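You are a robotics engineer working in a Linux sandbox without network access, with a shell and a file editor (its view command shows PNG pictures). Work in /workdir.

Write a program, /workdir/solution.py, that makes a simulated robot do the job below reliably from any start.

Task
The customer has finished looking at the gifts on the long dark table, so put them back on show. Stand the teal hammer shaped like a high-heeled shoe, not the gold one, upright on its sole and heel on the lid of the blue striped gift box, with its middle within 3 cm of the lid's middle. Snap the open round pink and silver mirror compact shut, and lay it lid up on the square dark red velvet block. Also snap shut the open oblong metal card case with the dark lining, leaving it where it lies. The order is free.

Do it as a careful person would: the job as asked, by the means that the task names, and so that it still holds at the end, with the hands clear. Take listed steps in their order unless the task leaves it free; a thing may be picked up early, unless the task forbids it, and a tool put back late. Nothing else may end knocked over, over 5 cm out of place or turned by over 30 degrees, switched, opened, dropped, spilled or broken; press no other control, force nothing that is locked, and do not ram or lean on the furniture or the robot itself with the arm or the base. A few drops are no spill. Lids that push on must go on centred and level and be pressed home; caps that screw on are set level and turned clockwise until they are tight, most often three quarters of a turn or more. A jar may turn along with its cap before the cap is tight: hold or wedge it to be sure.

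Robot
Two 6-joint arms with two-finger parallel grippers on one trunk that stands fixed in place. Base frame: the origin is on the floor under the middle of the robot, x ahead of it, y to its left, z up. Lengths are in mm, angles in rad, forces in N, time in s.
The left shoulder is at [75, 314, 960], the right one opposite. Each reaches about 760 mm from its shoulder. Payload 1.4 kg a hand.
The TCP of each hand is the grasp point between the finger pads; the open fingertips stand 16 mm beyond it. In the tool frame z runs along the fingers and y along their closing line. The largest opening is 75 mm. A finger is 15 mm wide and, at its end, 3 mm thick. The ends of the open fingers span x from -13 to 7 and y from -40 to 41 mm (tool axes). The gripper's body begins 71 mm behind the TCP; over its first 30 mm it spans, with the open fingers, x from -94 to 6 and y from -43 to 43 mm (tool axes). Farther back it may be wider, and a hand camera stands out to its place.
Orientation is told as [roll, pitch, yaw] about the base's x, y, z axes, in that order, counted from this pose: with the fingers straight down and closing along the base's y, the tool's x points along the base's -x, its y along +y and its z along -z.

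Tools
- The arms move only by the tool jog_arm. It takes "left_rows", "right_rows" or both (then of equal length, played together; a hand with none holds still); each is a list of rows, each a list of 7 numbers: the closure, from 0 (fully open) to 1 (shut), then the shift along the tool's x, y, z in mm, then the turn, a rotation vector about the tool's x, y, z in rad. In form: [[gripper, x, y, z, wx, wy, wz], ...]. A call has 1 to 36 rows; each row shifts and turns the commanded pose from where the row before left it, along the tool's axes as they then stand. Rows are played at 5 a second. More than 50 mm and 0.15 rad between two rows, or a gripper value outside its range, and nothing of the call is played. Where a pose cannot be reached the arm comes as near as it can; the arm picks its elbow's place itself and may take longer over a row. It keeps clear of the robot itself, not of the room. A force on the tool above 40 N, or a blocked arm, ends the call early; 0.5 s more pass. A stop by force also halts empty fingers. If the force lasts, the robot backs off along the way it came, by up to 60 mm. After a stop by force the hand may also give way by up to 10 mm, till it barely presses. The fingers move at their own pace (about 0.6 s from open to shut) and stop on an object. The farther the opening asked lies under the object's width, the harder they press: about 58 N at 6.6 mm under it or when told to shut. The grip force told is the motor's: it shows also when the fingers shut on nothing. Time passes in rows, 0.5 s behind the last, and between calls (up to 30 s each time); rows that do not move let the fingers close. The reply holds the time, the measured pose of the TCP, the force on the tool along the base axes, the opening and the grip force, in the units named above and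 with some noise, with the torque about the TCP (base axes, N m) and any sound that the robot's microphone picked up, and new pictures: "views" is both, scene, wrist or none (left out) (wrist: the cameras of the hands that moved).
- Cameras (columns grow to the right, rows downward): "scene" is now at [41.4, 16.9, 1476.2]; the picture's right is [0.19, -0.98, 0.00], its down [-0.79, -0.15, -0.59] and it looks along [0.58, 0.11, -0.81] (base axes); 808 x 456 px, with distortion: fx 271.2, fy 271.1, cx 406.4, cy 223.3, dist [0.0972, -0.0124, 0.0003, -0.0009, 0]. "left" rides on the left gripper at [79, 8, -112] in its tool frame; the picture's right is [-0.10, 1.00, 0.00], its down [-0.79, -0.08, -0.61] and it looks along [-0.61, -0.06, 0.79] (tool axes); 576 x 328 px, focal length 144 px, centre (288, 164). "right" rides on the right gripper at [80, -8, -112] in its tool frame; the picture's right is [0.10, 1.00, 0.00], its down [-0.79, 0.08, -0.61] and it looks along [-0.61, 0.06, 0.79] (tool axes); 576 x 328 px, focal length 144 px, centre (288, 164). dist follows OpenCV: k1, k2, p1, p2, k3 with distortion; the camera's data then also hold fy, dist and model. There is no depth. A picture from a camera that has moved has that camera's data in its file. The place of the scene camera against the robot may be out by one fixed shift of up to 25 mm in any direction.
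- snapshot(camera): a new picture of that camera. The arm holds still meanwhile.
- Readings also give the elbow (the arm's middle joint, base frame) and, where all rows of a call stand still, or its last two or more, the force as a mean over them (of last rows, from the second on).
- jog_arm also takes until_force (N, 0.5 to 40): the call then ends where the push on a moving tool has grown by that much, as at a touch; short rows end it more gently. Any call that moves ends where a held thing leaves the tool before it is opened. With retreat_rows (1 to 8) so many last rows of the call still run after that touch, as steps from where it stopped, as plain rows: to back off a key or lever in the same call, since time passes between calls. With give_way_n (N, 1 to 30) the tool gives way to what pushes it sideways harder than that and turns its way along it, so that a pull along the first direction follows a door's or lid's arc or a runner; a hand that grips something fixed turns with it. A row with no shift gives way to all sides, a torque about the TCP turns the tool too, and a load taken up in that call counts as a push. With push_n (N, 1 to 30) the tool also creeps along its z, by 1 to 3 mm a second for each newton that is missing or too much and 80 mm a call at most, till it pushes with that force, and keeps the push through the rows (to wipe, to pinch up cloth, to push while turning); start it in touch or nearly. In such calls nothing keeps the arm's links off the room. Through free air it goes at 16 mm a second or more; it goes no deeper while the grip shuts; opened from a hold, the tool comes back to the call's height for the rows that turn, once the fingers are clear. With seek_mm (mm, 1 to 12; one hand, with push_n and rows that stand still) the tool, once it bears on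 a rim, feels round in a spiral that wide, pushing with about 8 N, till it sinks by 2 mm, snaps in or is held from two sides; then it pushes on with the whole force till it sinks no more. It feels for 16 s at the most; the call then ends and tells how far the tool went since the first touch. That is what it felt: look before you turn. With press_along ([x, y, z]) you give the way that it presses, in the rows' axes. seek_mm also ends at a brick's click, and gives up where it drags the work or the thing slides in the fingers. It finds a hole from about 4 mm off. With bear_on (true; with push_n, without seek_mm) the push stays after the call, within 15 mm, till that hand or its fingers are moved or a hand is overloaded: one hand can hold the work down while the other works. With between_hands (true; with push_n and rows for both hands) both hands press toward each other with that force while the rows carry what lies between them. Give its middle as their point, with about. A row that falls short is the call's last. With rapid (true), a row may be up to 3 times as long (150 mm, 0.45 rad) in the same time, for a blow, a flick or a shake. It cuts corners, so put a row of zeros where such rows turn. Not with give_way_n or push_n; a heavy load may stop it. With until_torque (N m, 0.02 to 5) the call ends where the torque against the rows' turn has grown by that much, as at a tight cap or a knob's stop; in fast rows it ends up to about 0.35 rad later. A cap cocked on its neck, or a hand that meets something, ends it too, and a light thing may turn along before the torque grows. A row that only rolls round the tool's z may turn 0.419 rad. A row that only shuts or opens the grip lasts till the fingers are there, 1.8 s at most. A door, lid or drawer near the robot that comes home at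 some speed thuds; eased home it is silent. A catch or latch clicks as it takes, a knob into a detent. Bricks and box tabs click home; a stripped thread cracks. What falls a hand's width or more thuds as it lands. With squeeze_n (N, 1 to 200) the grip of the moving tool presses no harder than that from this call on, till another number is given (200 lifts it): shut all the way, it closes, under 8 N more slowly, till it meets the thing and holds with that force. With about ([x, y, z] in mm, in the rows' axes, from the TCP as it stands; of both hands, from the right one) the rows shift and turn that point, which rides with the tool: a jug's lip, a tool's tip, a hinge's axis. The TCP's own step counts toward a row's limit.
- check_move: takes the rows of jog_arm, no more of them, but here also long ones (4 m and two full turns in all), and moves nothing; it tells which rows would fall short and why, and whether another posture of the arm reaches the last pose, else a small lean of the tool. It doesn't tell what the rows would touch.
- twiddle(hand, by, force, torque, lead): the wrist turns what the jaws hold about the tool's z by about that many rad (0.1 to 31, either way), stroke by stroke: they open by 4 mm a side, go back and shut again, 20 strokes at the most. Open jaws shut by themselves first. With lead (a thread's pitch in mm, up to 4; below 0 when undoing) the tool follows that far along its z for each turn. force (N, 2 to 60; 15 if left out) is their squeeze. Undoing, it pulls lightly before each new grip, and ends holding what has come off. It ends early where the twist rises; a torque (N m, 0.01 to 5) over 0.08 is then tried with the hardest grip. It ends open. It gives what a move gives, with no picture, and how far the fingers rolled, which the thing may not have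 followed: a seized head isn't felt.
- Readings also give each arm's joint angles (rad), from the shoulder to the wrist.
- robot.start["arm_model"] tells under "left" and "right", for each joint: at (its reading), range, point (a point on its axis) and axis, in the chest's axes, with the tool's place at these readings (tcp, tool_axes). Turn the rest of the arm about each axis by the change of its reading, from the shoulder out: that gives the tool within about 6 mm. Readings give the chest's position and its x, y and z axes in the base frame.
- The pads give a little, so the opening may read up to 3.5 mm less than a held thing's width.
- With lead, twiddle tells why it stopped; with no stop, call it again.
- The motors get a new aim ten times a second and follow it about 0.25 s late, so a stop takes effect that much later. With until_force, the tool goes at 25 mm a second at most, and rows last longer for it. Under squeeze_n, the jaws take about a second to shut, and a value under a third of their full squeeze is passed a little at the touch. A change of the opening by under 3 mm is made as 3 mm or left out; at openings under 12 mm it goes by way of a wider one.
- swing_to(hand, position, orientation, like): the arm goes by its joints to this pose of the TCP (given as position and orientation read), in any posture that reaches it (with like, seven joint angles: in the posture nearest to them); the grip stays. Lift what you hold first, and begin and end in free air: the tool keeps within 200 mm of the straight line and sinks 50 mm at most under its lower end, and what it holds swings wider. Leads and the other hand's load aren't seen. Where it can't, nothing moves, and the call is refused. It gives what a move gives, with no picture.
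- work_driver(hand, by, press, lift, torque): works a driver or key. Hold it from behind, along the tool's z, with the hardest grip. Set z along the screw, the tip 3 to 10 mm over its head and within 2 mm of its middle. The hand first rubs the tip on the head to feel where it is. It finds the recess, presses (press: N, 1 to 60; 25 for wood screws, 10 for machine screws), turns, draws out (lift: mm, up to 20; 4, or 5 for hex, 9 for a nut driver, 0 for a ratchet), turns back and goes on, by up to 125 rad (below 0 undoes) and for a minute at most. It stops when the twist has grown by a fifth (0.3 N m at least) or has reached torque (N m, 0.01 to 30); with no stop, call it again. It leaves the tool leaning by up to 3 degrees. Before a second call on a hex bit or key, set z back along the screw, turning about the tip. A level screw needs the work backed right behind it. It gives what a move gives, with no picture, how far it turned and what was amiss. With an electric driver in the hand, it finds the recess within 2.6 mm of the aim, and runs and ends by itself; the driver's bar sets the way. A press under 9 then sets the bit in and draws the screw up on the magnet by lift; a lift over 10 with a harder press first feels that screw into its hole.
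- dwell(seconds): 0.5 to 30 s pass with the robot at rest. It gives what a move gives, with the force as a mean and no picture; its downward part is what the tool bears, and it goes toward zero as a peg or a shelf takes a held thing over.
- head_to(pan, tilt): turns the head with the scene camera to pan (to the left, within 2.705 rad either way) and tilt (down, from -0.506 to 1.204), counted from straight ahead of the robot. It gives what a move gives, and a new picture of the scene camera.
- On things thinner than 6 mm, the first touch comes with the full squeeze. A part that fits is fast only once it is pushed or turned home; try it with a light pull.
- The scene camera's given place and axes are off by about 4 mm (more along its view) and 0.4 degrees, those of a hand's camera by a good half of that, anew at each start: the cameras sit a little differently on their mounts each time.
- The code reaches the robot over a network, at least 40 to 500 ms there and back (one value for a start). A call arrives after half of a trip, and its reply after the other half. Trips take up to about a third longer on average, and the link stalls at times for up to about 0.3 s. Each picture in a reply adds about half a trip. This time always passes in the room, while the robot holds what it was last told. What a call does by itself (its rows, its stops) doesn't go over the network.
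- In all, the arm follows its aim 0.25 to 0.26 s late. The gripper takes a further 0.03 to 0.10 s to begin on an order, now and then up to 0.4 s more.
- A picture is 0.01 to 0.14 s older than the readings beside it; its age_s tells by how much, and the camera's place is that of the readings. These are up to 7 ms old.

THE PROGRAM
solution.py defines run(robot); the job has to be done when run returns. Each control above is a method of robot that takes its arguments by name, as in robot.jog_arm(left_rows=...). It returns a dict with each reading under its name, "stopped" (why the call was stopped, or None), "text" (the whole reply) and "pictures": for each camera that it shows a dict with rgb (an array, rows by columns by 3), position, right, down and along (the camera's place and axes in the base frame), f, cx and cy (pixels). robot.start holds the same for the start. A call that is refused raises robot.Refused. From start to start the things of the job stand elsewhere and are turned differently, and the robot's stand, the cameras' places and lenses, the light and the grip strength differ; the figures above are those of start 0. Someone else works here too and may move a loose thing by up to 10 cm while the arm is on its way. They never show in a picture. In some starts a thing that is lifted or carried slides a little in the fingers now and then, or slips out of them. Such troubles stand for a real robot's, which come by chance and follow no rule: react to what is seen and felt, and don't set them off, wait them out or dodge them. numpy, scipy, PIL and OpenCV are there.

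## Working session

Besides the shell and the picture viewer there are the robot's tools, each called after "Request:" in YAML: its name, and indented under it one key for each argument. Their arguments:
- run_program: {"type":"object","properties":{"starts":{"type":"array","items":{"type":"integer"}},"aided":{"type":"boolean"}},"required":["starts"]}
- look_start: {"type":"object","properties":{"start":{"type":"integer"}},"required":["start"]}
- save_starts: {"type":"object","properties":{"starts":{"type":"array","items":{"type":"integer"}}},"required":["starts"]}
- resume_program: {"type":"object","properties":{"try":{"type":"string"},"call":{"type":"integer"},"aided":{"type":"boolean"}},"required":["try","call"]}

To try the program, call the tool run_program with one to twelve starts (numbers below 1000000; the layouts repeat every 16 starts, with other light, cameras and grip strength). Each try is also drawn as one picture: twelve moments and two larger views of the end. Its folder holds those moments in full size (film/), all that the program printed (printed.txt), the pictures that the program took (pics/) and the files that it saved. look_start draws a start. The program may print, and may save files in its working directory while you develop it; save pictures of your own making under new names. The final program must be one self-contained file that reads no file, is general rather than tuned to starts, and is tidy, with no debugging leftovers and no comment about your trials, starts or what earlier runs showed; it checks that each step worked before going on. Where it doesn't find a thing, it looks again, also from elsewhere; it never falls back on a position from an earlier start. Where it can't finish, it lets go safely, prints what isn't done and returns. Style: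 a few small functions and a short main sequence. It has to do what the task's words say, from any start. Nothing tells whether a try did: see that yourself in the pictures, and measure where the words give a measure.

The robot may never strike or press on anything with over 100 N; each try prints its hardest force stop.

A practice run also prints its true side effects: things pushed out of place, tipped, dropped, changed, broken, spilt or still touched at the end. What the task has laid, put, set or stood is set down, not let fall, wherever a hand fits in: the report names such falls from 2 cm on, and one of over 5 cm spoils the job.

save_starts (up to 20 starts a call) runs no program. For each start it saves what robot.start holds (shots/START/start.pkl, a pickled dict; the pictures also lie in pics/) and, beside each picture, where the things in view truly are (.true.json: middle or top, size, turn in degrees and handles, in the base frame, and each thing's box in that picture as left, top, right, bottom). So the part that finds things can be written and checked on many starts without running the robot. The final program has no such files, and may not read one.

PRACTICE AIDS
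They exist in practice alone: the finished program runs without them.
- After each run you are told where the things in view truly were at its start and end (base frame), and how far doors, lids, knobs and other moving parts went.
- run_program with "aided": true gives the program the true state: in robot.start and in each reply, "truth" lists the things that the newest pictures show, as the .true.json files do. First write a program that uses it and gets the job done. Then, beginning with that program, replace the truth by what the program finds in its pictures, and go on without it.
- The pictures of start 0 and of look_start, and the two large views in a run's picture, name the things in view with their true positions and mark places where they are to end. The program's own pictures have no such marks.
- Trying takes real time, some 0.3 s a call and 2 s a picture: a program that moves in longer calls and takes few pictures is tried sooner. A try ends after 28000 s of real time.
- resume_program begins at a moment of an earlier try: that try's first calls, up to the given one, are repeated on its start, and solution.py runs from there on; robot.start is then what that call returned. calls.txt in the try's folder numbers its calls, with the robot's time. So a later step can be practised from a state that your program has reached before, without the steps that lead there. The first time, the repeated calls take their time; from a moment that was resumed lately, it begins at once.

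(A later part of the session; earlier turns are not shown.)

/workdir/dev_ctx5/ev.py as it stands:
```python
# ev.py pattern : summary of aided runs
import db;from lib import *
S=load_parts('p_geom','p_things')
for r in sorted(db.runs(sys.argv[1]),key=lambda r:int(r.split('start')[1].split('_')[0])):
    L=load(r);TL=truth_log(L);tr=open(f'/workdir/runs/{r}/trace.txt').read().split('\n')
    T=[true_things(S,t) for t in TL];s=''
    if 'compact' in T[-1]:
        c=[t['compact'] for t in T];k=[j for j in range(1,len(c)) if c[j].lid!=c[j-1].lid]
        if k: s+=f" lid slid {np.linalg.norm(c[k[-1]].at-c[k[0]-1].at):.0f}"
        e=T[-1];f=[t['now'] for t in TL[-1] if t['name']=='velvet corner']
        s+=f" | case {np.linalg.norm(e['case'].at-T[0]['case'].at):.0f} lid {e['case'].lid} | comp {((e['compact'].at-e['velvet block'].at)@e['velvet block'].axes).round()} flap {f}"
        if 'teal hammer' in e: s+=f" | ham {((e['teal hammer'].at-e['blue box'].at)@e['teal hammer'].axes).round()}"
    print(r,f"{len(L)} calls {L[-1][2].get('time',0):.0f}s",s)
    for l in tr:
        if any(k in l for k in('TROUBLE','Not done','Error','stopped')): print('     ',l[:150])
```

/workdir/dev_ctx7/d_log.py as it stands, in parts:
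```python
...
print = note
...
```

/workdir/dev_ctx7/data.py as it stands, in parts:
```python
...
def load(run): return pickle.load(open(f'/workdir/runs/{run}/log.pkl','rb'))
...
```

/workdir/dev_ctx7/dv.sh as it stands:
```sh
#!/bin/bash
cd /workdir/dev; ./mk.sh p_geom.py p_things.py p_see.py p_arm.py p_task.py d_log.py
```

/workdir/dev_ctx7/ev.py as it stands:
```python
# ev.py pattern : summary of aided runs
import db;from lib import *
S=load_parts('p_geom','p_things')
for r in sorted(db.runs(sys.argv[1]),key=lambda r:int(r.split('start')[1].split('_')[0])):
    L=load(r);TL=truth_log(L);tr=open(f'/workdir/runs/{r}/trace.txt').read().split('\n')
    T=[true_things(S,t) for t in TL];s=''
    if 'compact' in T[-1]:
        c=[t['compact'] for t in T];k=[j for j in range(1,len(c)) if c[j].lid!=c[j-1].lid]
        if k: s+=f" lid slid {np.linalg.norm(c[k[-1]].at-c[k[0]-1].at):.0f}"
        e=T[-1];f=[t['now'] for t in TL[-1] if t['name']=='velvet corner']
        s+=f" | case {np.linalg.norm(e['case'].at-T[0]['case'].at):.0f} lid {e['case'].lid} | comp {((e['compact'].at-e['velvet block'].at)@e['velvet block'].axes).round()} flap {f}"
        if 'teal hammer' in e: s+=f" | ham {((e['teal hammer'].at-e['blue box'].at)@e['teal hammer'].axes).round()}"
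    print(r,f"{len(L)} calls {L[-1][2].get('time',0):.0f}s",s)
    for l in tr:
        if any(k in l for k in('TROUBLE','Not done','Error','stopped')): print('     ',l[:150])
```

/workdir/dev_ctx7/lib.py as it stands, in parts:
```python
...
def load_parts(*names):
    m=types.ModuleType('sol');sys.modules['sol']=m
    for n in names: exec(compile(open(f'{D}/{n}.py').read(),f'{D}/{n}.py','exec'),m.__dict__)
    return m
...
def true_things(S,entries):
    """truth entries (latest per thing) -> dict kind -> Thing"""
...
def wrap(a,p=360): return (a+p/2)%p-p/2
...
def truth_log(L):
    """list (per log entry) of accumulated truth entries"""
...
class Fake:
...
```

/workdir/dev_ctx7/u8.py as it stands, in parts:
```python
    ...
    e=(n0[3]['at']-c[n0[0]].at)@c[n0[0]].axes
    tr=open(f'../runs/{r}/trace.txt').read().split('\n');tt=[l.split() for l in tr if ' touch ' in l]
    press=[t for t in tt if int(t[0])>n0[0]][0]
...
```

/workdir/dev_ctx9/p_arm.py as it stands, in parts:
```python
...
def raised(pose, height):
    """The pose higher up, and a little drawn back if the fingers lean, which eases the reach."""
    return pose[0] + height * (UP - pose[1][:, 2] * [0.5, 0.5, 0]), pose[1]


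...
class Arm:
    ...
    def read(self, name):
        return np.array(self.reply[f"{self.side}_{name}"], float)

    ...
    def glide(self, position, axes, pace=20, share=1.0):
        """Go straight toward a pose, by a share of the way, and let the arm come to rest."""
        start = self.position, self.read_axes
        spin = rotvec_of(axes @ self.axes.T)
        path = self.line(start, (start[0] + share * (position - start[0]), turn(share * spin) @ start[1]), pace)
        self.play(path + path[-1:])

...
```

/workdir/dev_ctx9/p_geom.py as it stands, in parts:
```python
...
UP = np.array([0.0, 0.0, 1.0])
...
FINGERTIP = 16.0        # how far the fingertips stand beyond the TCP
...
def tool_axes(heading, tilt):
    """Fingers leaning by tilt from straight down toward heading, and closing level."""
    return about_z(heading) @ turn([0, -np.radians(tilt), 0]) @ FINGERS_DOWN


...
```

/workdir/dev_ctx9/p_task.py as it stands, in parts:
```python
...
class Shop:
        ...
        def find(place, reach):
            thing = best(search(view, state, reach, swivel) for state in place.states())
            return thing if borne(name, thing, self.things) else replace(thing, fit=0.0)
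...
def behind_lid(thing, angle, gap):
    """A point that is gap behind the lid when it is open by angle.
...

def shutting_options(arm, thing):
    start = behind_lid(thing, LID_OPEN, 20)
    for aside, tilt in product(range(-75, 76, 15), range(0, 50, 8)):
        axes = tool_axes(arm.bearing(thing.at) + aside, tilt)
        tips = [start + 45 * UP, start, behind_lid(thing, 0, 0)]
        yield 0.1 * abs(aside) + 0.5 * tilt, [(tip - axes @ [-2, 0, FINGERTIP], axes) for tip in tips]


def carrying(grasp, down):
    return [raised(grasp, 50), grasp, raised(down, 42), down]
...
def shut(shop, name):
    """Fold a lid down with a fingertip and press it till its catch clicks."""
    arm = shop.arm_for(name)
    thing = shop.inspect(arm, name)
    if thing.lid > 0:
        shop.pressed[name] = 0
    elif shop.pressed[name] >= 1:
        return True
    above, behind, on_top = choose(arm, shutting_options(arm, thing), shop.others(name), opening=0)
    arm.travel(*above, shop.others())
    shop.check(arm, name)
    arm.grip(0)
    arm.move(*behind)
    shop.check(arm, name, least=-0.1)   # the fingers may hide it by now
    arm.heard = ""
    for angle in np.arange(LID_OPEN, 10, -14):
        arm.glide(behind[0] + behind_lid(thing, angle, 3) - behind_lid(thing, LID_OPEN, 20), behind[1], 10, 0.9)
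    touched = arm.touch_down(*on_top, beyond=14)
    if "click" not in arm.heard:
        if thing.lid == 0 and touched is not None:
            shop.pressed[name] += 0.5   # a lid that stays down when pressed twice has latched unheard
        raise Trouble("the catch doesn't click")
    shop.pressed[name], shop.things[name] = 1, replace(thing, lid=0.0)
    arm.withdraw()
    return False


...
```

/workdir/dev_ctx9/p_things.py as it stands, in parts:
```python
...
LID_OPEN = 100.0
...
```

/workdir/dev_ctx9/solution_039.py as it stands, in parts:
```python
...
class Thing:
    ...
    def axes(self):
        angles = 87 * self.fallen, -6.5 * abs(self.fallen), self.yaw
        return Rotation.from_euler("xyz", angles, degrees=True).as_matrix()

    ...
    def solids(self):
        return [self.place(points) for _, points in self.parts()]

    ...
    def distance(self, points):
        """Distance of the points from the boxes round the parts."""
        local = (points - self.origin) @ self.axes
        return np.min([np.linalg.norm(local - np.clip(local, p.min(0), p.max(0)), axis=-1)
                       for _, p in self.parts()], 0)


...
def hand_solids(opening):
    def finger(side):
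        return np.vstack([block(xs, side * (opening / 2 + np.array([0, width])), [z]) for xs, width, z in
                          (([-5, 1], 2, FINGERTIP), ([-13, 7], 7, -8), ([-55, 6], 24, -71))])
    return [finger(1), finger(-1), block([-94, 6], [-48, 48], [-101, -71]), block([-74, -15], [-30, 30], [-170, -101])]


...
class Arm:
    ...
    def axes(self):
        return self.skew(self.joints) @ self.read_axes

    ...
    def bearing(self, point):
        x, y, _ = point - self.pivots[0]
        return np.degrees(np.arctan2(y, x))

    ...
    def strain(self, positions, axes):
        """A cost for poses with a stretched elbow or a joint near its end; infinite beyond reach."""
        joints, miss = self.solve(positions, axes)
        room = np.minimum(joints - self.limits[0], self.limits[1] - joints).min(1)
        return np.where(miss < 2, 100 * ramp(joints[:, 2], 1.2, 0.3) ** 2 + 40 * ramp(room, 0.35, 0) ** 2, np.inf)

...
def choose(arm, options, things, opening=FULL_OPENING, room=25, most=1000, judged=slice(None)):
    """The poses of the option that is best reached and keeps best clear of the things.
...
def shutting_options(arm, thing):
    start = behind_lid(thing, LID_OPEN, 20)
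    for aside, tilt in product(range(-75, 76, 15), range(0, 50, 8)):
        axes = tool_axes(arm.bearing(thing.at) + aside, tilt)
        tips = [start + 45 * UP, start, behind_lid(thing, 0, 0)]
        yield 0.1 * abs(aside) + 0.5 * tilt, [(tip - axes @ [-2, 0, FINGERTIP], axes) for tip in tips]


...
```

```bash
cd /workdir/dev; cat > g2.py <<'E'
# g2.py run : the compact's lid stroke, call by call
import db;from lib import *
S=load_parts('p_geom','p_things')
r=sys.argv[1];L=load(r);TL=truth_log(L)
for i in range(int(sys.argv[2]),int(sys.argv[3])):
    n,k,o=L[i];side='left' if 'left_rows' in k else 'right'
    c=true_things(S,TL[i]).get('compact');l=[t.get('now') for t in TL[i] if t['name']=='pink mirror compact lid']
    print(i,o['time'],len(k.get(side+'_rows',[])),o[side+'_position'],np.degrees(o[side+'_orientation']).round(0),o[side+'_force'],c and (c.at.round(),round(c.yaw)),l,k.get('views',''))
E
sed -n '/spot compact/,+4p' ../runs/040_start525/trace.txt | head -6 | cut -c1-140; python3 g2.py 040_start525 60 78; sed -n '60,80p' ../runs/039_start525/calls.txt | tr '\n' ';'; cat > ../solution.py <<'E'
import numpy as np
def run(robot):
    o=robot.start
    print(o['right_position'],np.degrees(o['right_orientation']).round(0),o['right_force'],o['right_width'])
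E
```

```text
42 spot compact compact (591 -26 760) yaw -179 lid 100 fit 0.62 shown 1.00 rise 0.0
42 plan [641. -31. 819.] h27 t48
45 check compact [ 0.8 -2.3 -1.4]
52 check compact [-1.7  1.1 -0.9]
64   ! click
71 spot compact compact (590 -27 760) yaw -177 lid 0 fit 0.84 shown 1.00 rise 0.0
60 145.0 2 [578.4, -31.5, 794.4] [  2. -48.  24.] [3.1, 0.9, -2.0] (array([592., -30., 760.]), -176) [8.0] 
61 146.0 2 [577.2, -31.7, 792.6] [  2. -48.  23.] [3.7, 0.8, -1.0] (array([592., -30., 760.]), -176) [5.1] 
62 147.0 2 [578.2, -31.1, 793.0] [  2. -48.  23.] [2.0, -0.3, 0.5] (array([592., -30., 760.]), -176) [5.0] 
63 148.0 2 [579.1, -30.2, 793.4] [  2. -48.  23.] [0.4, -0.7, 1.8] (array([592., -30., 760.]), -176) [5.0] 
64 149.0 2 [579.2, -30.3, 789.4] [  2. -48.  23.] [0.1, -1.3, 2.2] (array([592., -30., 760.]), -176) [-0.0] 
65 150.0 2 [580.2, -29.8, 788.5] [  2. -49.  23.] [0.2, -0.5, 1.5] (array([592., -30., 760.]), -176) [-0.0] 
66 151.2 3 [577.2, -31.1, 789.0] [  2. -48.  23.] [1.9, 1.5, -0.3] (array([592., -30., 760.]), -176) [-0.0] 
67 153.2 7 [555.1, -42.9, 850.9] [  2. -48.  23.] [4.0, 2.0, -1.8] (array([592., -30., 760.]), -176) [-0.0] 
68 154.6 2 [553.1, -44.2, 850.1] [  2. -47.  23.] [3.9, 2.1, -1.0] (array([592., -30., 760.]), -176) [-0.0] 
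69 157.7 12 [519.4, -62.3, 883.7] [  1. -30.  24.] [-4.3, -2.9, -1.9] (array([592., -30., 760.]), -176) [-0.0] 
70 158.7 2 [518.9, -62.4, 876.2] [  1. -30.  24.] [-2.3, -1.4, 0.1] (array([592., -30., 760.]), -176) [-0.0] 
71 159.5 1 [519.0, -62.4, 876.2] [  1. -30.  24.] [-3.9, -2.5, 0.5] (array([592., -30., 760.]), -176) [-0.0] wrist
72 165.5 8 [592.7, -172.1, 868.7] [  1. -39.  10.] [0.0, 0.2, -0.1] (array([592., -30., 760.]), -176) [-0.0] 
73 166.5 2 [589.7, -175.2, 868.7] [  1. -39.  10.] [5.5, 1.9, -0.7] (array([592., -30., 760.]), -176) [-0.0] 
74 167.7 2 [590.8, -175.7, 873.7] [  1. -39.  10.] [3.3, 1.5, -0.2] (array([592., -30., 760.]), -176) [-0.0] 
75 168.5 1 [590.8, -175.8, 873.8] [  1. -39.  10.] [3.9, 1.1, -1.1] (array([592., -30., 760.]), -176) [-0.0] wrist
76 171.9 8 [522.1, -68.1, 878.5] [  0. -31.  24.] [-5.7, -3.0, -1.0] (array([592., -30., 760.]), -176) [-0.0] 
77 172.9 2 [519.1, -62.7, 871.0] [  0. -30.  25.] [-5.7, -4.0, -0.5] (array([592., -30., 760.]), -176) [-0.0] 
60 155.3 s jog_arm;61 156.5 s jog_arm;62 157.9 s jog_arm;63 159.1 s jog_arm;64 160.1 s jog_arm;65 161.1 s jog_arm;66 162.1 s jog_arm;67 163.1 s jog_arm;68 164.0 s jog_arm;69 165.0 s jog_arm;70 166.0 s jog_arm;71 167.0 s jog_arm;72 169.0 s jog_arm;73 170.9 s jog_arm;74 175.8 s jog_arm;75 176.8 s jog_arm;76 177.6 s jog_arm;77 204.3 s jog_arm;78 205.3 s jog_arm;79 206.1 s jog_arm;80 212.0 s jog_arm;
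```

Request:
resume_program:
  try: "039_start525"
  call: 69

```text
start 525: the program ran to its end; ended at 165 s after 0 calls; force stops 0; side effects: compact lid is still touched; picture: runs/041_start525/film.png
truly, at the start (base frame, mm): shoe hammer middle [573.0, 205.0, 798.0], turned 0.0 degrees; stock box lid middle [723.0, 80.0, 823.0], turned -90.0 degrees; pink mirror compact lid middle [629.0, -27.0, 793.0], turned to 100.1 degrees (shut 0.0, open 115.0); mirror compact middle [594.0, -30.0, 763.0], turned -85.0 degrees; velvet plinth middle [698.0, -154.0, 775.0], turned 101.0 degrees; teal card case lid middle [563.0, 123.0, 803.0], turned to 100.0 degrees (shut 0.0, open 115.0); velvet corner middle [662.0, -130.0, 791.0], turned to 14.0 degrees (shut 0.0, open 26.0); card case middle [563.0, 80.0, 765.0], turned -90.0 degrees
truly, at the end (base frame, mm): shoe hammer middle [573.0, 205.0, 798.0], turned 0.0 degrees; stock box lid middle [723.0, 80.0, 823.0], turned -90.0 degrees; pink mirror compact lid middle [522.0, -31.0, 774.0], turned to 115.0 degrees (shut 0.0, open 115.0); mirror compact middle [473.0, -28.0, 781.0], turned -93.0 degrees; velvet plinth middle [698.0, -154.0, 775.0], turned 101.0 degrees; teal card case lid middle [565.0, 78.0, 773.0], turned to -0.0 degrees (shut 0.0, open 115.0); card case middle [565.0, 78.0, 765.0], turned -90.0 degrees; brass tack middle [656.0, -126.0, 799.0], slid to 0.0 (shut 0.0, open 9.0); velvet corner middle [662.0, -130.0, 791.0], turned to 14.0 degrees (shut 0.0, open 26.0); stock box middle [723.0, 80.0, 794.0], turned -90.0 degrees
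truly, parts that move: pink mirror compact lid turns from 0 (shut) to 115 (open) degrees: 100.1 at the start, 99.8 to 115 on the way, 115 at the end; teal card case lid turns from 0 (shut) to 115 (open) degrees: 100 at the start, -0 to 100 on the way, -0 at the end; velvet corner turns from 0 (shut) to 26 (open) degrees: 14 at the start, 14 to 14 on the way, 14 at the end; brass tack slides from 0 (shut) to 9 (open) mm: 0 at the start, 0 to 0 on the way, 0 at the end
[577.2, -31.4, 774.9] [  2. -48.  24.] [-3.0, -1.5, 4.0] 0.0
```

Request:
resume_program:
  try: "039_start525"
  call: 55

```text
start 525: the program ran to its end; ended at 148 s after 0 calls; force stops 0; side effects: compact lid is still touched; picture: runs/042_start525/film.png
truly, at the start (base frame, mm): shoe hammer middle [573.0, 205.0, 798.0], turned 0.0 degrees; stock box lid middle [723.0, 80.0, 823.0], turned -90.0 degrees; pink mirror compact lid middle [629.0, -27.0, 793.0], turned to 100.1 degrees (shut 0.0, open 115.0); mirror compact middle [594.0, -30.0, 763.0], turned -85.0 degrees; velvet plinth middle [698.0, -154.0, 775.0], turned 101.0 degrees; teal card case lid middle [563.0, 123.0, 803.0], turned to 100.0 degrees (shut 0.0, open 115.0); velvet corner middle [662.0, -130.0, 791.0], turned to 14.0 degrees (shut 0.0, open 26.0); card case middle [563.0, 80.0, 765.0], turned -90.0 degrees
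truly, at the end (base frame, mm): shoe hammer middle [573.0, 205.0, 798.0], turned 0.0 degrees; stock box lid middle [723.0, 80.0, 823.0], turned -90.0 degrees; pink mirror compact lid middle [632.0, -27.0, 792.0], turned to 106.3 degrees (shut 0.0, open 115.0); mirror compact middle [594.0, -30.0, 763.0], turned -86.0 degrees; velvet plinth middle [698.0, -154.0, 775.0], turned 101.0 degrees; teal card case lid middle [565.0, 78.0, 773.0], turned to -0.0 degrees (shut 0.0, open 115.0); brass tack middle [656.0, -126.0, 799.0], slid to 0.0 (shut 0.0, open 9.0); velvet corner middle [662.0, -130.0, 791.0], turned to 14.0 degrees (shut 0.0, open 26.0); stock box middle [723.0, 80.0, 794.0], turned -90.0 degrees; card case middle [565.0, 78.0, 765.0], turned -90.0 degrees
truly, parts that move: pink mirror compact lid turns from 0 (shut) to 115 (open) degrees: 100.1 at the start, 99.8 to 106.3 on the way, 106.3 at the end; teal card case lid turns from 0 (shut) to 115 (open) degrees: 100 at the start, -0 to 100 on the way, -0 at the end; velvet corner turns from 0 (shut) to 26 (open) degrees: 14 at the start, 14 to 14 on the way, 14 at the end; brass tack slides from 0 (shut) to 9 (open) mm: 0 at the start, 0 to 0 on the way, 0 at the end
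[645.7, -28.7, 826.4] [  1. -50.  24.] [-2.9, -1.9, 3.6] 0.0
```

```bash
cd /workdir/dev; python3 g2.py 040_start525 45 60;  sed -n '42,59p' ../runs/039_start525/calls.txt | sed 's/jog_arm//' | tr '\n' ';'; cd ../runs; cat 039_start525/pics/069_right.json; echo; ls 040_start525/pics | grep right.png | head -5; cat 040_start525/pics/0[67]*_right.json
```

```text
45 126.3 1 [640.7, -32.9, 863.3] [  1. -47.  24.] [-3.8, -2.8, 0.5] (array([594., -30., 760.]), -175) [100.1] wrist
46 128.0 2 [642.1, -32.5, 863.5] [  2. -47.  24.] [-7.9, -3.1, -0.2] (array([594., -30., 760.]), -175) [100.1] 
47 129.6 5 [644.0, -30.9, 826.0] [  1. -48.  24.] [-1.0, 0.1, 2.6] (array([594., -30., 760.]), -175) [99.7] 
48 130.6 2 [644.9, -30.6, 825.6] [  2. -49.  23.] [-1.2, -1.0, 2.3] (array([594., -30., 760.]), -175) [99.7] 
49 131.6 2 [643.8, -31.3, 821.1] [  1. -48.  23.] [5.7, 1.0, 3.0] (array([594., -30., 760.]), -175) [98.8] 
50 132.6 2 [645.2, -29.8, 820.4] [  1. -49.  23.] [0.5, -1.0, 2.5] (array([594., -30., 760.]), -175) [99.1] 
51 133.6 2 [645.4, -30.7, 820.1] [  1. -49.  24.] [2.5, 1.6, 1.8] (array([594., -30., 760.]), -174) [100.8] 
52 134.4 1 [645.3, -30.8, 820.0] [  1. -49.  24.] [2.7, 0.6, 1.1] (array([594., -30., 760.]), -174) [100.9] wrist
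53 136.2 5 [629.7, -32.1, 822.6] [  2. -48.  23.] [7.5, 2.8, 1.4] (array([592., -30., 760.]), -176) [85.6] 
54 137.6 4 [600.3, -33.6, 802.4] [  2. -44.  24.] [3.3, 0.3, -1.6] (array([592., -30., 760.]), -176) [36.6] 
55 139.0 4 [595.5, -36.0, 805.6] [  2. -44.  23.] [2.4, 1.0, -2.1] (array([592., -30., 760.]), -176) [32.5] 
56 140.2 3 [595.3, -32.9, 815.1] [  2. -47.  23.] [6.3, 1.6, -1.7] (array([592., -30., 760.]), -176) [32.5] 
57 141.4 3 [588.4, -30.9, 807.4] [  2. -47.  23.] [5.5, 2.1, -1.8] (array([592., -30., 760.]), -176) [32.2] 
58 142.8 3 [584.5, -31.8, 802.4] [  1. -48.  24.] [4.8, 2.4, -1.0] (array([592., -30., 760.]), -176) [22.6] 
59 144.0 3 [579.6, -31.0, 796.1] [  1. -48.  24.] [4.4, 2.5, -1.9] (array([592., -30., 760.]), -176) [10.7] 
42 128.3 s ;43 129.3 s ;44 130.1 s ;45 137.1 s ;46 138.2 s ;47 139.2 s ;48 139.9 s ;49 141.6 s ;50 143.1 s ;51 144.3 s ;52 145.2 s ;53 146.2 s ;54 147.2 s ;55 148.0 s ;56 149.9 s ;57 151.5 s ;58 152.9 s ;59 154.1 s ;{"position": [524.2, -93.4, 837.3], "right": [-0.4762, 0.8773, -0.0603], "down": [0.0116, 0.0748, 0.9971], "along": [0.8792, 0.4742, -0.0458], "f": 144.2, "cx": 288.0, "cy": 164.0, "age_s": 0.027}
000_right.png
053_right.png
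057_right.png
065_right.png
087_right.png
{"position": [523.6, -94.5, 833.1], "right": [-0.4699, 0.8807, -0.0604], "down": [0.0261, 0.0822, 0.9963], "along": [0.8824, 0.4666, -0.0616], "f": 144.2, "cx": 288.0, "cy": 164.0, "age_s": 0.043}
```

```bash
cd /workdir/dev; cp ../dev_ctx9/solution_039.py ../solution.py
cat > g3.py <<'E'
# g3.py : clearance of the start of the lid strokes in all layouts
import db;from lib import *
from scipy.spatial import cKDTree
S=load_parts('p_geom','p_things','p_see','p_arm','p_task')
def dense(solids,n):
    sh=np.linspace(0,1,n)[:,None,None,None]
    p=np.vstack([(sh*s[:,None]+(1-sh)*s).reshape(-1,3) for s in solids]); return p[np.unique(np.round(p/1.5),axis=0,return_index=True)[1]]
F=dense(S.hand_solids(0),60)
runs={}
for r in db.runs('03[678]*'): runs[int(r.split('start')[1])%16]=r
for k in sorted(runs):
    L=load(runs[k]);T=true_things(S,truth_log(L)[12]);A=[S.Arm(Fake(L[0][2]),s) for s in('left','right')];row=''
    for name in('case','compact'):
        t=T[name];t.lid=100.;arm=min(A,key=lambda a:np.linalg.norm(t.at-a.pivots[0]));others=[o for n,o in T.items() if n!=name]
        above,(p,R),top=S.choose(arm,S.shutting_options(arm,t),others,opening=0)
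        P=p+F@R.T;own=cKDTree(dense(t.solids(),12)).query(P)[0].min()
        slope=(R[:,2]@t.axes[:,0])/R[2,2]
        row+=' | %s %s aside %3d tilt %2d slope %5.2f own %4.1f others %3d strain %3d'%(name[:4],arm.side[0],wrap(np.degrees(np.arctan2(-R[0,1],R[1,1]))-arm.bearing(t.at)),np.degrees(np.arcsin(-R[2,0]))+.5,slope,own,min(o.distance(P).min() for o in others),arm.strain(p[None],R[None])[0])
        T['case'].lid=0.
    print('%2d'%k,row)
E
python3 g3.py
```

```text
 0  | case l aside   0 tilt  0 slope -0.00 own 11.1 others  78 strain   0 | comp r aside   0 tilt 16 slope  0.21 own  7.2 others  87 strain   0
 1  | case l aside   0 tilt  0 slope -0.00 own 10.5 others  78 strain   0 | comp r aside   0 tilt 16 slope  0.21 own  7.1 others  83 strain   0
 2  | case l aside   0 tilt  8 slope -0.07 own  9.9 others  84 strain   0 | comp r aside   0 tilt  0 slope -0.00 own  6.4 others 127 strain   0
 3  | case r aside   0 tilt 24 slope  0.22 own  7.8 others  94 strain   0 | comp r aside   0 tilt 24 slope  0.44 own  3.5 others  76 strain   0
 4  | case l aside   0 tilt 16 slope -0.13 own 11.4 others  90 strain   0 | comp r aside   0 tilt  0 slope -0.00 own 12.2 others 113 strain   0
 5  | case l aside   0 tilt  8 slope -0.04 own 11.2 others  85 strain   0 | comp r aside   0 tilt  8 slope  0.05 own 11.5 others 119 strain   0
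 6  | case l aside   0 tilt  8 slope -0.07 own 10.0 others  62 strain   0 | comp r aside   0 tilt 32 slope  0.58 own  0.8 others  46 strain   0
 7  | case l aside   0 tilt  0 slope -0.00 own 11.3 others  78 strain   0 | comp r aside   0 tilt 24 slope  0.17 own  9.7 others 130 strain   0
 8  | case l aside   0 tilt  0 slope -0.00 own 11.4 others  68 strain   0 | comp r aside   0 tilt  0 slope -0.00 own 12.1 others 160 strain   0
 9  | case l aside   0 tilt  8 slope -0.08 own  9.5 others  84 strain   0 | comp r aside   0 tilt  8 slope  0.11 own  9.5 others  77 strain   0
10  | case l aside   0 tilt  8 slope -0.09 own  9.3 others  85 strain   0 | comp r aside   0 tilt  8 slope -0.10 own  9.6 others  76 strain   0
11  | case l aside   0 tilt 16 slope -0.12 own 11.4 others  90 strain   0 | comp r aside   0 tilt 32 slope  0.10 own 11.5 others  52 strain   0
12  | case l aside   0 tilt  0 slope -0.00 own  8.8 others  78 strain   0 | comp r aside   0 tilt  0 slope -0.00 own  7.7 others  98 strain   0
13  | case l aside   0 tilt 24 slope -0.18 own 12.7 others  33 strain   0 | comp r aside   0 tilt 48 slope  1.03 own  0.1 others  19 strain   3
14  | case l aside   0 tilt  0 slope -0.00 own  8.8 others  78 strain   0 | comp r aside   0 tilt 16 slope -0.15 own 11.9 others  60 strain   0
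15  | case l aside   0 tilt  0 slope -0.00 own 11.0 others  78 strain   0 | comp l aside   0 tilt 16 slope -0.28 own 12.3 others  76 strain   0
```

```bash
cd /workdir/dev; python3 - <<'E'
s=open('p_task.py').read()
s=s.replace('''def shutting_options(arm, thing):
    start = behind_lid(thing, LID_OPEN, 20)
    for aside, tilt in product(range(-75, 76, 15), range(0, 50, 8)):
        axes = tool_axes(arm.bearing(thing.at) + aside, tilt)
        tips = [start + 45 * UP, start, behind_lid(thing, 0, 0)]
        yield 0.1 * abs(aside) + 0.5 * tilt, [(tip - axes @ [-2, 0, FINGERTIP], axes) for tip in tips]
''','''def shutting_options(arm, thing):
    """Come down behind the lid; fingers that slant across it start farther back, so as not to land on its edge."""
    for aside, tilt in product(range(-75, 76, 15), range(0, 50, 8)):
        axes = tool_axes(arm.bearing(thing.at) + aside, tilt)
        slant = max(0, axes[:, 2] @ thing.axes[:, 0] / axes[2, 2])
        start = behind_lid(thing, LID_OPEN, 23) - 22 * slant * thing.axes[:, 0]
        tips = [start + 45 * UP, start, behind_lid(thing, 0, 0)]
        yield 0.1 * abs(aside) + 0.5 * tilt + 8 * slant, [(tip - axes @ [-2, 0, FINGERTIP], axes) for tip in tips]
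''')
s=s.replace('''arm.glide(behind[0] + behind_lid(thing, angle, 3) - behind_lid(thing, LID_OPEN, 20), behind[1], 10, 0.9)''','''arm.glide(on_top[0] + behind_lid(thing, angle, 3) - behind_lid(thing, 0, 0), on_top[1], 10, 0.9)''')
open('p_task.py','w').write(s)
E
python3 g3.py | cut -c1-3,66-; for p in '02[2-9]*' '03[0-8]*'; do python3 ev.py "$p" 2>/dev/null | grep -o -E 'start[0-9]+ .*slid [0-9]+' ; done | awk '{k=substr($1,6)%16; a[k]=a[k]" "$NF} END{for(k=0;k<16;k++) print k":"a[k]}'
```

```text
 0 rain   0 | comp r aside   0 tilt 16 slope  0.21 own 13.2 others  81 strain   0
 1 rain   0 | comp r aside   0 tilt 16 slope  0.21 own 13.2 others  76 strain   0
 2 rain   0 | comp r aside   0 tilt  0 slope -0.00 own  8.6 others 129 strain   0
 3 rain   0 | comp r aside   0 tilt 24 slope  0.44 own 14.3 others  66 strain   0
 4 rain   0 | comp r aside   0 tilt  0 slope -0.00 own 14.9 others 113 strain   0
 5 rain   0 | comp r aside   0 tilt  8 slope  0.05 own 15.4 others 118 strain   0
 6 rain   0 | comp r aside   0 tilt 32 slope  0.58 own 12.3 others  36 strain   1
 7 rain   0 | comp r aside   0 tilt 24 slope  0.17 own 15.6 others 130 strain   0
 8 rain   0 | comp r aside   0 tilt  0 slope -0.00 own 14.8 others 162 strain   0
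 9 rain   0 | comp r aside   0 tilt  8 slope  0.11 own 13.8 others  74 strain   0
10 rain   0 | comp r aside   0 tilt  8 slope -0.10 own 12.0 others  76 strain   0
11 rain   0 | comp r aside   0 tilt 40 slope  0.13 own 16.4 others  47 strain   0
12 rain   0 | comp r aside   0 tilt  0 slope -0.00 own 10.0 others  99 strain   0
13 rain   0 | comp r aside   0 tilt 48 slope  1.03 own  9.3 others  14 strain  25
14 rain   0 | comp r aside   0 tilt 16 slope -0.15 own 14.5 others  59 strain   0
15 rain   0 | comp l aside   0 tilt 16 slope -0.28 own 15.0 others  75 strain   0
0: 12 10 9
1: 10
2: 3 4
3: 1 4 3 3
4: 3 2
5: 20 20 9
6: 1
7: 1 1
8: 2 4
9: 11 10
10: 2
11: 15 10 16 14 10 5 15
12: 1 1
13: 1 1
14: 2 3
15: 3 11
```

```bash
cd /workdir/dev; python3 - <<'E'
s=open('p_task.py').read()
s=s.replace('''        tips = [start + 45 * UP, start, behind_lid(thing, 0, 0)]
        yield 0.1 * abs(aside) + 0.5 * tilt + 8 * slant, [(tip - axes @ [-2, 0, FINGERTIP], axes) for tip in tips]
''','''        behind, on_top = ((tip - axes @ [-2, 0, FINGERTIP], axes) for tip in (start, behind_lid(thing, 0, 0)))
        yield 0.1 * abs(aside) + 0.5 * tilt + 8 * slant, [raised(behind, 45), behind, on_top]
''')
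open('p_task.py','w').write(s)
E
python3 g3.py | cut -c1-3,76- | sed -n '4p;7p;12p;14p'; echo 'del JOBS[2:]' > d_shut.py;  ./mk.sh p_geom.py p_things.py p_see.py p_arm.py p_task.py d_log.py d_shut.py
cat > g4.py <<'E'
# g4.py pattern : lid strokes
import db;from lib import *
S=load_parts('p_geom','p_things')
for r in sorted(db.runs(sys.argv[1]),key=lambda r:int(r.split('start')[1])%16):
    L=load(r);TL=truth_log(L);row=''
    for nm,ln in(('case','teal card case lid'),('compact','pink mirror compact lid')):
        seq=[(true_things(S,t).get(nm),[x['now'] for x in t if x['name']==ln]) for t in TL];seq=[(c.at,c.yaw,l[0]) for c,l in seq if c and l]
        k=[j for j in range(1,len(seq)) if abs(seq[j][2]-seq[j-1][2])>.05]
        if k: row+=' | %s max %.0f slid %.0f turned %.0f end %.0f:'%(nm,max(s[2] for s in seq),np.linalg.norm(seq[k[-1]][0]-seq[k[0]-1][0]),wrap(seq[k[-1]][1]-seq[k[0]-1][1]),seq[-1][2])+(' '+' '.join('%.0f'%seq[j][2] for j in k[:7]) if nm=='compact' else '')
    print(r,int(r.split('start')[1])%16,row,[l[l.find('TROUBLE')+8:] for l in open(f'../runs/{r}/trace.txt').read().split('\n') if 'TROUBLE' in l])
E
```

```text
 3  comp r aside   0 tilt 24 slope  0.44 own 14.3 others  66 strain   0
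 6  comp r aside   0 tilt 32 slope  0.58 own 12.3 others  36 strain   1
11  comp r aside   0 tilt 32 slope  0.10 own 16.2 others  47 strain   0
13  comp r aside   0 tilt 48 slope  1.03 own  9.3 others  14 strain  25
1251 ../solution.py
```

Request:
run_program:
  starts: [525,429,445,461,477,422,419,219]
  aided: true

```text
start 525: the program ran to its end; ended at 184 s after 74 calls; force stops 0; side effects: none; picture: runs/043_start525/film.png
truly, at the start (base frame, mm): shoe hammer middle [573.0, 205.0, 798.0], turned 0.0 degrees; stock box lid middle [723.0, 80.0, 823.0], turned -90.0 degrees; pink mirror compact lid middle [629.0, -27.0, 793.0], turned to 100.1 degrees (shut 0.0, open 115.0); mirror compact middle [594.0, -30.0, 763.0], turned -85.0 degrees; velvet plinth middle [698.0, -154.0, 775.0], turned 101.0 degrees; teal card case lid middle [563.0, 123.0, 803.0], turned to 100.0 degrees (shut 0.0, open 115.0); velvet corner middle [662.0, -130.0, 791.0], turned to 14.0 degrees (shut 0.0, open 26.0); card case middle [563.0, 80.0, 765.0], turned -90.0 degrees
truly, at the end (base frame, mm): shoe hammer middle [573.0, 205.0, 798.0], turned 0.0 degrees; stock box lid middle [723.0, 80.0, 823.0], turned -90.0 degrees; pink mirror compact lid middle [591.0, -30.0, 770.0], turned to -0.0 degrees (shut 0.0, open 115.0); mirror compact middle [591.0, -30.0, 763.0], turned -87.0 degrees; velvet plinth middle [698.0, -154.0, 775.0], turned 101.0 degrees; teal card case lid middle [564.0, 79.0, 773.0], turned to -0.0 degrees (shut 0.0, open 115.0)
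truly, parts that move: pink mirror compact lid turns from 0 (shut) to 115 (open) degrees: 100.1 at the start, -0 to 100.1 on the way, -0 at the end; teal card case lid turns from 0 (shut) to 115 (open) degrees: 100 at the start, -0 to 100 on the way, -0 at the end; velvet corner turns from 0 (shut) to 26 (open) degrees: 14 at the start, 14 to 14 on the way, 14 at the end; brass tack slides from 0 (shut) to 9 (open) mm: 0 at the start, 0 to 0 on the way, 0 at the end

start 429: the program ran to its end; ended at 193 s after 74 calls; force stops 0; side effects: none; picture: runs/043_start429/film.png
truly, at the start (base frame, mm): shoe hammer middle [573.0, 205.0, 798.0], turned 0.0 degrees; stock box lid middle [723.0, 80.0, 823.0], turned -90.0 degrees; pink mirror compact lid middle [629.0, -27.0, 793.0], turned to 100.1 degrees (shut 0.0, open 115.0); mirror compact middle [594.0, -30.0, 763.0], turned -85.0 degrees; velvet plinth middle [698.0, -154.0, 775.0], turned 101.0 degrees; teal card case lid middle [563.0, 123.0, 803.0], turned to 100.0 degrees (shut 0.0, open 115.0); card case middle [563.0, 80.0, 765.0], turned -90.0 degrees; velvet corner middle [662.0, -130.0, 791.0], turned to 14.0 degrees (shut 0.0, open 26.0); order pad middle [520.0, 726.0, 766.0], turned -86.0 degrees; shoe hammer middle [688.0, 450.0, 798.0], turned 0.0 degrees
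truly, at the end (base frame, mm): shoe hammer middle [573.0, 205.0, 798.0], turned 0.0 degrees; stock box lid middle [723.0, 80.0, 823.0], turned -90.0 degrees; pink mirror compact lid middle [587.0, -28.0, 770.0], turned to -0.0 degrees (shut 0.0, open 115.0); mirror compact middle [588.0, -28.0, 763.0], turned -89.0 degrees; velvet plinth middle [698.0, -154.0, 775.0], turned 101.0 degrees; teal card case lid middle [562.0, 80.0, 773.0], turned to -0.0 degrees (shut 0.0, open 115.0)
truly, parts that move: pink mirror compact lid turns from 0 (shut) to 115 (open) degrees: 100.1 at the start, -0 to 100.1 on the way, -0 at the end; teal card case lid turns from 0 (shut) to 115 (open) degrees: 100 at the start, -0 to 100 on the way, -0 at the end; velvet corner turns from 0 (shut) to 26 (open) degrees: 14 at the start, 14 to 14 on the way, 14 at the end; brass tack slides from 0 (shut) to 9 (open) mm: 0 at the start, 0 to 0 on the way, 0 at the end

start 445: the program ran to its end; ended at 238 s after 79 calls; force stops 0; side effects: none; picture: runs/043_start445/film.png
truly, at the start (base frame, mm): shoe hammer middle [573.0, 205.0, 798.0], turned 0.0 degrees; stock box lid middle [723.0, 80.0, 823.0], turned -90.0 degrees; pink mirror compact lid middle [629.0, -27.0, 793.0], turned to 100.1 degrees (shut 0.0, open 115.0); mirror compact middle [594.0, -30.0, 763.0], turned -85.0 degrees; velvet plinth middle [698.0, -154.0, 775.0], turned 101.0 degrees; teal card case lid middle [563.0, 123.0, 803.0], turned to 100.0 degrees (shut 0.0, open 115.0); card case middle [563.0, 80.0, 765.0], turned -90.0 degrees; order pad middle [520.0, 726.0, 766.0], turned -86.0 degrees; shoe hammer middle [688.0, 450.0, 798.0], turned 0.0 degrees
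truly, at the end (base frame, mm): shoe hammer middle [573.0, 205.0, 798.0], turned 0.0 degrees; stock box lid middle [723.0, 80.0, 823.0], turned -90.0 degrees; pink mirror compact lid middle [592.0, -31.0, 770.0], turned to -0.0 degrees (shut 0.0, open 115.0); mirror compact middle [593.0, -31.0, 763.0], turned -87.0 degrees; velvet plinth middle [698.0, -154.0, 775.0], turned 101.0 degrees; teal card case lid middle [565.0, 79.0, 773.0], turned to -0.0 degrees (shut 0.0, open 115.0)
truly, parts that move: pink mirror compact lid turns from 0 (shut) to 115 (open) degrees: 100.1 at the start, -0 to 100.1 on the way, -0 at the end; teal card case lid turns from 0 (shut) to 115 (open) degrees: 100 at the start, -0 to 100 on the way, -0 at the end; velvet corner turns from 0 (shut) to 26 (open) degrees: 14 at the start, 14 to 14 on the way, 14 at the end; brass tack slides from 0 (shut) to 9 (open) mm: 0 at the start, 0 to 0 on the way, 0 at the end

start 461: the program ran to its end; ended at 214 s after 74 calls; force stops 0; side effects: none; picture: runs/043_start461/film.png
truly, at the start (base frame, mm): shoe hammer middle [573.0, 205.0, 798.0], turned 0.0 degrees; stock box lid middle [723.0, 80.0, 823.0], turned -90.0 degrees; pink mirror compact lid middle [629.0, -27.0, 793.0], turned to 100.1 degrees (shut 0.0, open 115.0); mirror compact middle [594.0, -30.0, 763.0], turned -85.0 degrees; velvet plinth middle [698.0, -154.0, 775.0], turned 101.0 degrees; teal card case lid middle [563.0, 123.0, 803.0], turned to 100.0 degrees (shut 0.0, open 115.0); card case middle [563.0, 80.0, 765.0], turned -90.0 degrees; velvet corner middle [662.0, -130.0, 791.0], turned to 14.0 degrees (shut 0.0, open 26.0); order pad middle [520.0, 726.0, 766.0], turned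 -86.0 degrees; shoe hammer middle [688.0, 450.0, 798.0], turned 0.0 degrees
truly, at the end (base frame, mm): shoe hammer middle [573.0, 205.0, 798.0], turned 0.0 degrees; stock box lid middle [723.0, 80.0, 823.0], turned -90.0 degrees; pink mirror compact lid middle [587.0, -27.0, 770.0], turned to -0.0 degrees (shut 0.0, open 115.0); mirror compact middle [587.0, -27.0, 763.0], turned -90.0 degrees; velvet plinth middle [698.0, -154.0, 775.0], turned 101.0 degrees; teal card case lid middle [563.0, 79.0, 773.0], turned to -0.0 degrees (shut 0.0, open 115.0)
truly, parts that move: pink mirror compact lid turns from 0 (shut) to 115 (open) degrees: 100.1 at the start, -0 to 100.1 on the way, -0 at the end; teal card case lid turns from 0 (shut) to 115 (open) degrees: 100 at the start, -0 to 100 on the way, -0 at the end; velvet corner turns from 0 (shut) to 26 (open) degrees: 14 at the start, 14 to 14 on the way, 14 at the end; brass tack slides from 0 (shut) to 9 (open) mm: 0 at the start, 0 to 0 on the way, 0 at the end

start 477: the program ran to its end; ended at 248 s after 83 calls; force stops 0; side effects: none; picture: runs/043_start477/film.png
truly, at the start (base frame, mm): shoe hammer middle [573.0, 205.0, 798.0], turned 0.0 degrees; stock box lid middle [723.0, 80.0, 823.0], turned -90.0 degrees; pink mirror compact lid middle [629.0, -27.0, 793.0], turned to 100.1 degrees (shut 0.0, open 115.0); mirror compact middle [594.0, -30.0, 763.0], turned -85.0 degrees; velvet plinth middle [698.0, -154.0, 775.0], turned 101.0 degrees; teal card case lid middle [563.0, 123.0, 803.0], turned to 100.0 degrees (shut 0.0, open 115.0); card case middle [563.0, 80.0, 765.0], turned -90.0 degrees; order pad middle [520.0, 726.0, 766.0], turned -86.0 degrees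; shoe hammer middle [688.0, 450.0, 798.0], turned 0.0 degrees
truly, at the end (base frame, mm): shoe hammer middle [573.0, 205.0, 798.0], turned 0.0 degrees; stock box lid middle [723.0, 80.0, 823.0], turned -90.0 degrees; pink mirror compact lid middle [592.0, -32.0, 770.0], turned to -0.0 degrees (shut 0.0, open 115.0); mirror compact middle [592.0, -32.0, 763.0], turned -88.0 degrees; velvet plinth middle [698.0, -154.0, 775.0], turned 101.0 degrees; teal card case lid middle [563.0, 79.0, 773.0], turned to -0.0 degrees (shut 0.0, open 115.0)
truly, parts that move: pink mirror compact lid turns from 0 (shut) to 115 (open) degrees: 100.1 at the start, -0 to 100.1 on the way, -0 at the end; teal card case lid turns from 0 (shut) to 115 (open) degrees: 100 at the start, -0 to 100 on the way, -0 at the end; velvet corner turns from 0 (shut) to 26 (open) degrees: 14 at the start, 14 to 14 on the way, 14 at the end; brass tack slides from 0 (shut) to 9 (open) mm: 0 at the start, 0 to 0 on the way, 0 at the end

start 422: the program ran to its end; ended at 187 s after 74 calls; force stops 0; side effects: none; picture: runs/043_start422/film.png
truly, at the start (base frame, mm): shoe hammer middle [457.0, 230.0, 798.0], turned 0.0 degrees; stock box lid middle [627.0, 80.0, 823.0], turned -90.0 degrees; pink mirror compact lid middle [552.0, -77.0, 793.0], turned to 100.1 degrees (shut 0.0, open 115.0); mirror compact middle [527.0, -101.0, 763.0], turned -46.0 degrees; velvet plinth middle [648.0, -266.0, 775.0], turned -18.0 degrees; teal card case lid middle [467.0, 123.0, 803.0], turned to 100.0 degrees (shut 0.0, open 115.0); card case middle [467.0, 80.0, 765.0], turned -90.0 degrees; shoe hammer middle [592.0, 450.0, 798.0], turned 0.0 degrees; order pad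 middle [470.0, 726.0, 766.0], turned -86.0 degrees; stock box middle [627.0, 80.0, 794.0], turned -90.0 degrees; velvet corner middle [687.0, -246.0, 791.0], turned to 14.0 degrees (shut 0.0, open 26.0)
truly, at the end (base frame, mm): shoe hammer middle [457.0, 230.0, 798.0], turned 0.0 degrees; stock box lid middle [627.0, 80.0, 823.0], turned -90.0 degrees; pink mirror compact lid middle [524.0, -104.0, 770.0], turned to -0.0 degrees (shut 0.0, open 115.0); velvet plinth middle [648.0, -266.0, 775.0], turned -18.0 degrees; teal card case lid middle [467.0, 80.0, 773.0], turned to -0.0 degrees (shut 0.0, open 115.0); order pad middle [470.0, 726.0, 766.0], turned -86.0 degrees; stock box lid middle [550.0, -526.0, 815.0], turned -89.0 degrees
truly, parts that move: pink mirror compact lid turns from 0 (shut) to 115 (open) degrees: 100.1 at the start, -0 to 100.1 on the way, -0 at the end; teal card case lid turns from 0 (shut) to 115 (open) degrees: 100 at the start, -0 to 100 on the way, -0 at the end; velvet corner turns from 0 (shut) to 26 (open) degrees: 14 at the start, 14 to 14 on the way, 14 at the end; brass tack slides from 0 (shut) to 9 (open) mm: 0 at the start, 0 to 0 on the way, 0 at the end

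start 419: the program ran to its end; ended at 164 s after 71 calls; force stops 0; side effects: none; picture: runs/043_start419/film.png
truly, at the start (base frame, mm): shoe hammer middle [686.0, 121.0, 798.0], turned 0.0 degrees; stock box lid middle [640.0, -66.0, 823.0], turned -90.0 degrees; pink mirror compact lid middle [546.0, -388.0, 793.0], turned to 100.1 degrees (shut 0.0, open 115.0); mirror compact middle [513.0, -378.0, 763.0], turned -107.0 degrees; velvet plinth middle [714.0, -361.0, 775.0], turned 146.0 degrees; teal card case lid middle [480.0, -23.0, 803.0], turned to 100.0 degrees (shut 0.0, open 115.0); shoe hammer middle [605.0, 304.0, 798.0], turned 0.0 degrees; card case middle [480.0, -66.0, 765.0], turned -90.0 degrees; stock box lid middle [600.0, -526.0, 815.0], turned -89.0 degrees
truly, at the end (base frame, mm): shoe hammer middle [686.0, 121.0, 798.0], turned 0.0 degrees; stock box lid middle [640.0, -66.0, 823.0], turned -90.0 degrees; pink mirror compact lid middle [512.0, -377.0, 770.0], turned to -0.0 degrees (shut 0.0, open 115.0); mirror compact middle [512.0, -377.0, 763.0], turned -109.0 degrees; velvet plinth middle [714.0, -361.0, 775.0], turned 146.0 degrees; teal card case lid middle [482.0, -67.0, 773.0], turned to -0.0 degrees (shut 0.0, open 115.0)
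truly, parts that move: pink mirror compact lid turns from 0 (shut) to 115 (open) degrees: 100.1 at the start, -0 to 100.1 on the way, -0 at the end; teal card case lid turns from 0 (shut) to 115 (open) degrees: 100 at the start, -0 to 100 on the way, -0 at the end; velvet corner turns from 0 (shut) to 26 (open) degrees: 14 at the start, 14 to 14 on the way, 14 at the end; brass tack slides from 0 (shut) to 9 (open) mm: 0 at the start, 0 to 0 on the way, 0 at the end

start 219: the program ran to its end; ended at 180 s after 75 calls; force stops 0; side effects: none; picture: runs/043_start219/film.png
truly, at the start (base frame, mm): shoe hammer middle [541.0, 379.0, 798.0], turned 0.0 degrees; stock box lid middle [678.0, 80.0, 823.0], turned -90.0 degrees; pink mirror compact lid middle [618.0, -178.0, 793.0], turned to 100.1 degrees (shut 0.0, open 115.0); mirror compact middle [603.0, -146.0, 763.0], turned -155.0 degrees; velvet plinth middle [687.0, -290.0, 775.0], turned 52.0 degrees; teal card case lid middle [518.0, 123.0, 803.0], turned to 100.0 degrees (shut 0.0, open 115.0); shoe hammer middle [643.0, 450.0, 798.0], turned 0.0 degrees; card case middle [518.0, 80.0, 765.0], turned -90.0 degrees; order pad middle [470.0, 726.0, 766.0], turned -86.0 degrees; velvet corner middle [682.0, -247.0, 791.0], turned to 14.0 degrees (shut 0.0, open 26.0)
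truly, at the end (base frame, mm): shoe hammer middle [541.0, 379.0, 798.0], turned 0.0 degrees; stock box lid middle [678.0, 80.0, 823.0], turned -90.0 degrees; pink mirror compact lid middle [601.0, -129.0, 770.0], turned to -0.0 degrees (shut 0.0, open 115.0); mirror compact middle [601.0, -129.0, 763.0], turned -166.0 degrees; velvet plinth middle [597.0, -317.0, 775.0], turned 52.0 degrees; teal card case lid middle [519.0, 79.0, 773.0], turned to -0.0 degrees (shut 0.0, open 115.0); order pad middle [470.0, 726.0, 766.0], turned -86.0 degrees; stock box lid middle [550.0, -526.0, 815.0], turned -89.0 degrees
truly, parts that move: pink mirror compact lid turns from 0 (shut) to 115 (open) degrees: 100.1 at the start, -0 to 100.1 on the way, -0 at the end; teal card case lid turns from 0 (shut) to 115 (open) degrees: 100 at the start, -0 to 100 on the way, -0 at the end; velvet corner turns from 0 (shut) to 26 (open) degrees: 14 at the start, 14 to 14 on the way, 14 at the end; brass tack slides from 0 (shut) to 9 (open) mm: 0 at the start, 0 to 0 on the way, 0 at the end
```

```bash
cd /workdir/dev; python3 g4.py '043*'
```

```text
043_start419 3  | case max 100 slid 2 turned 1 end -0: | compact max 100 slid 3 turned -2 end -0: 84 78 69 57 39 24 12 []
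043_start422 6  | case max 100 slid 0 turned 0 end -0: | compact max 100 slid 4 turned 2 end -0: 83 75 66 56 41 22 9 []
043_start219 11  | case max 100 slid 1 turned -1 end -0: | compact max 100 slid 18 turned -5 end -0: 97 93 88 78 71 59 32 []
043_start429 13  | case max 100 slid 1 turned 0 end -0: | compact max 100 slid 6 turned -4 end -0: 73 71 65 56 44 34 16 []
043_start445 13  | case max 100 slid 0 turned 0 end -0: | compact max 100 slid 1 turned -2 end -0: 69 65 61 52 41 26 21 []
043_start461 13  | case max 100 slid 0 turned 0 end -0: | compact max 100 slid 8 turned -5 end -0: 77 66 62 55 42 26 20 []
043_start477 13  | case max 100 slid 1 turned 0 end -0: | compact max 100 slid 3 turned -3 end -0: 71 68 63 55 44 31 9 []
043_start525 13  | case max 100 slid 1 turned 0 end -0: | compact max 100 slid 3 turned -2 end -0: 68 63 57 47 37 20 12 []
```

```bash
cd /workdir/dev; ./mk.sh p_geom.py p_things.py p_see.py p_arm.py p_task.py; awk 'length>120' ../solution.py; cp p_geom.py p_things.py p_see.py p_arm.py p_task.py ../dev_ctx9/; cp ../solution.py ../dev_ctx9/solution_044.py
```

```text
1201 ../solution.py
```

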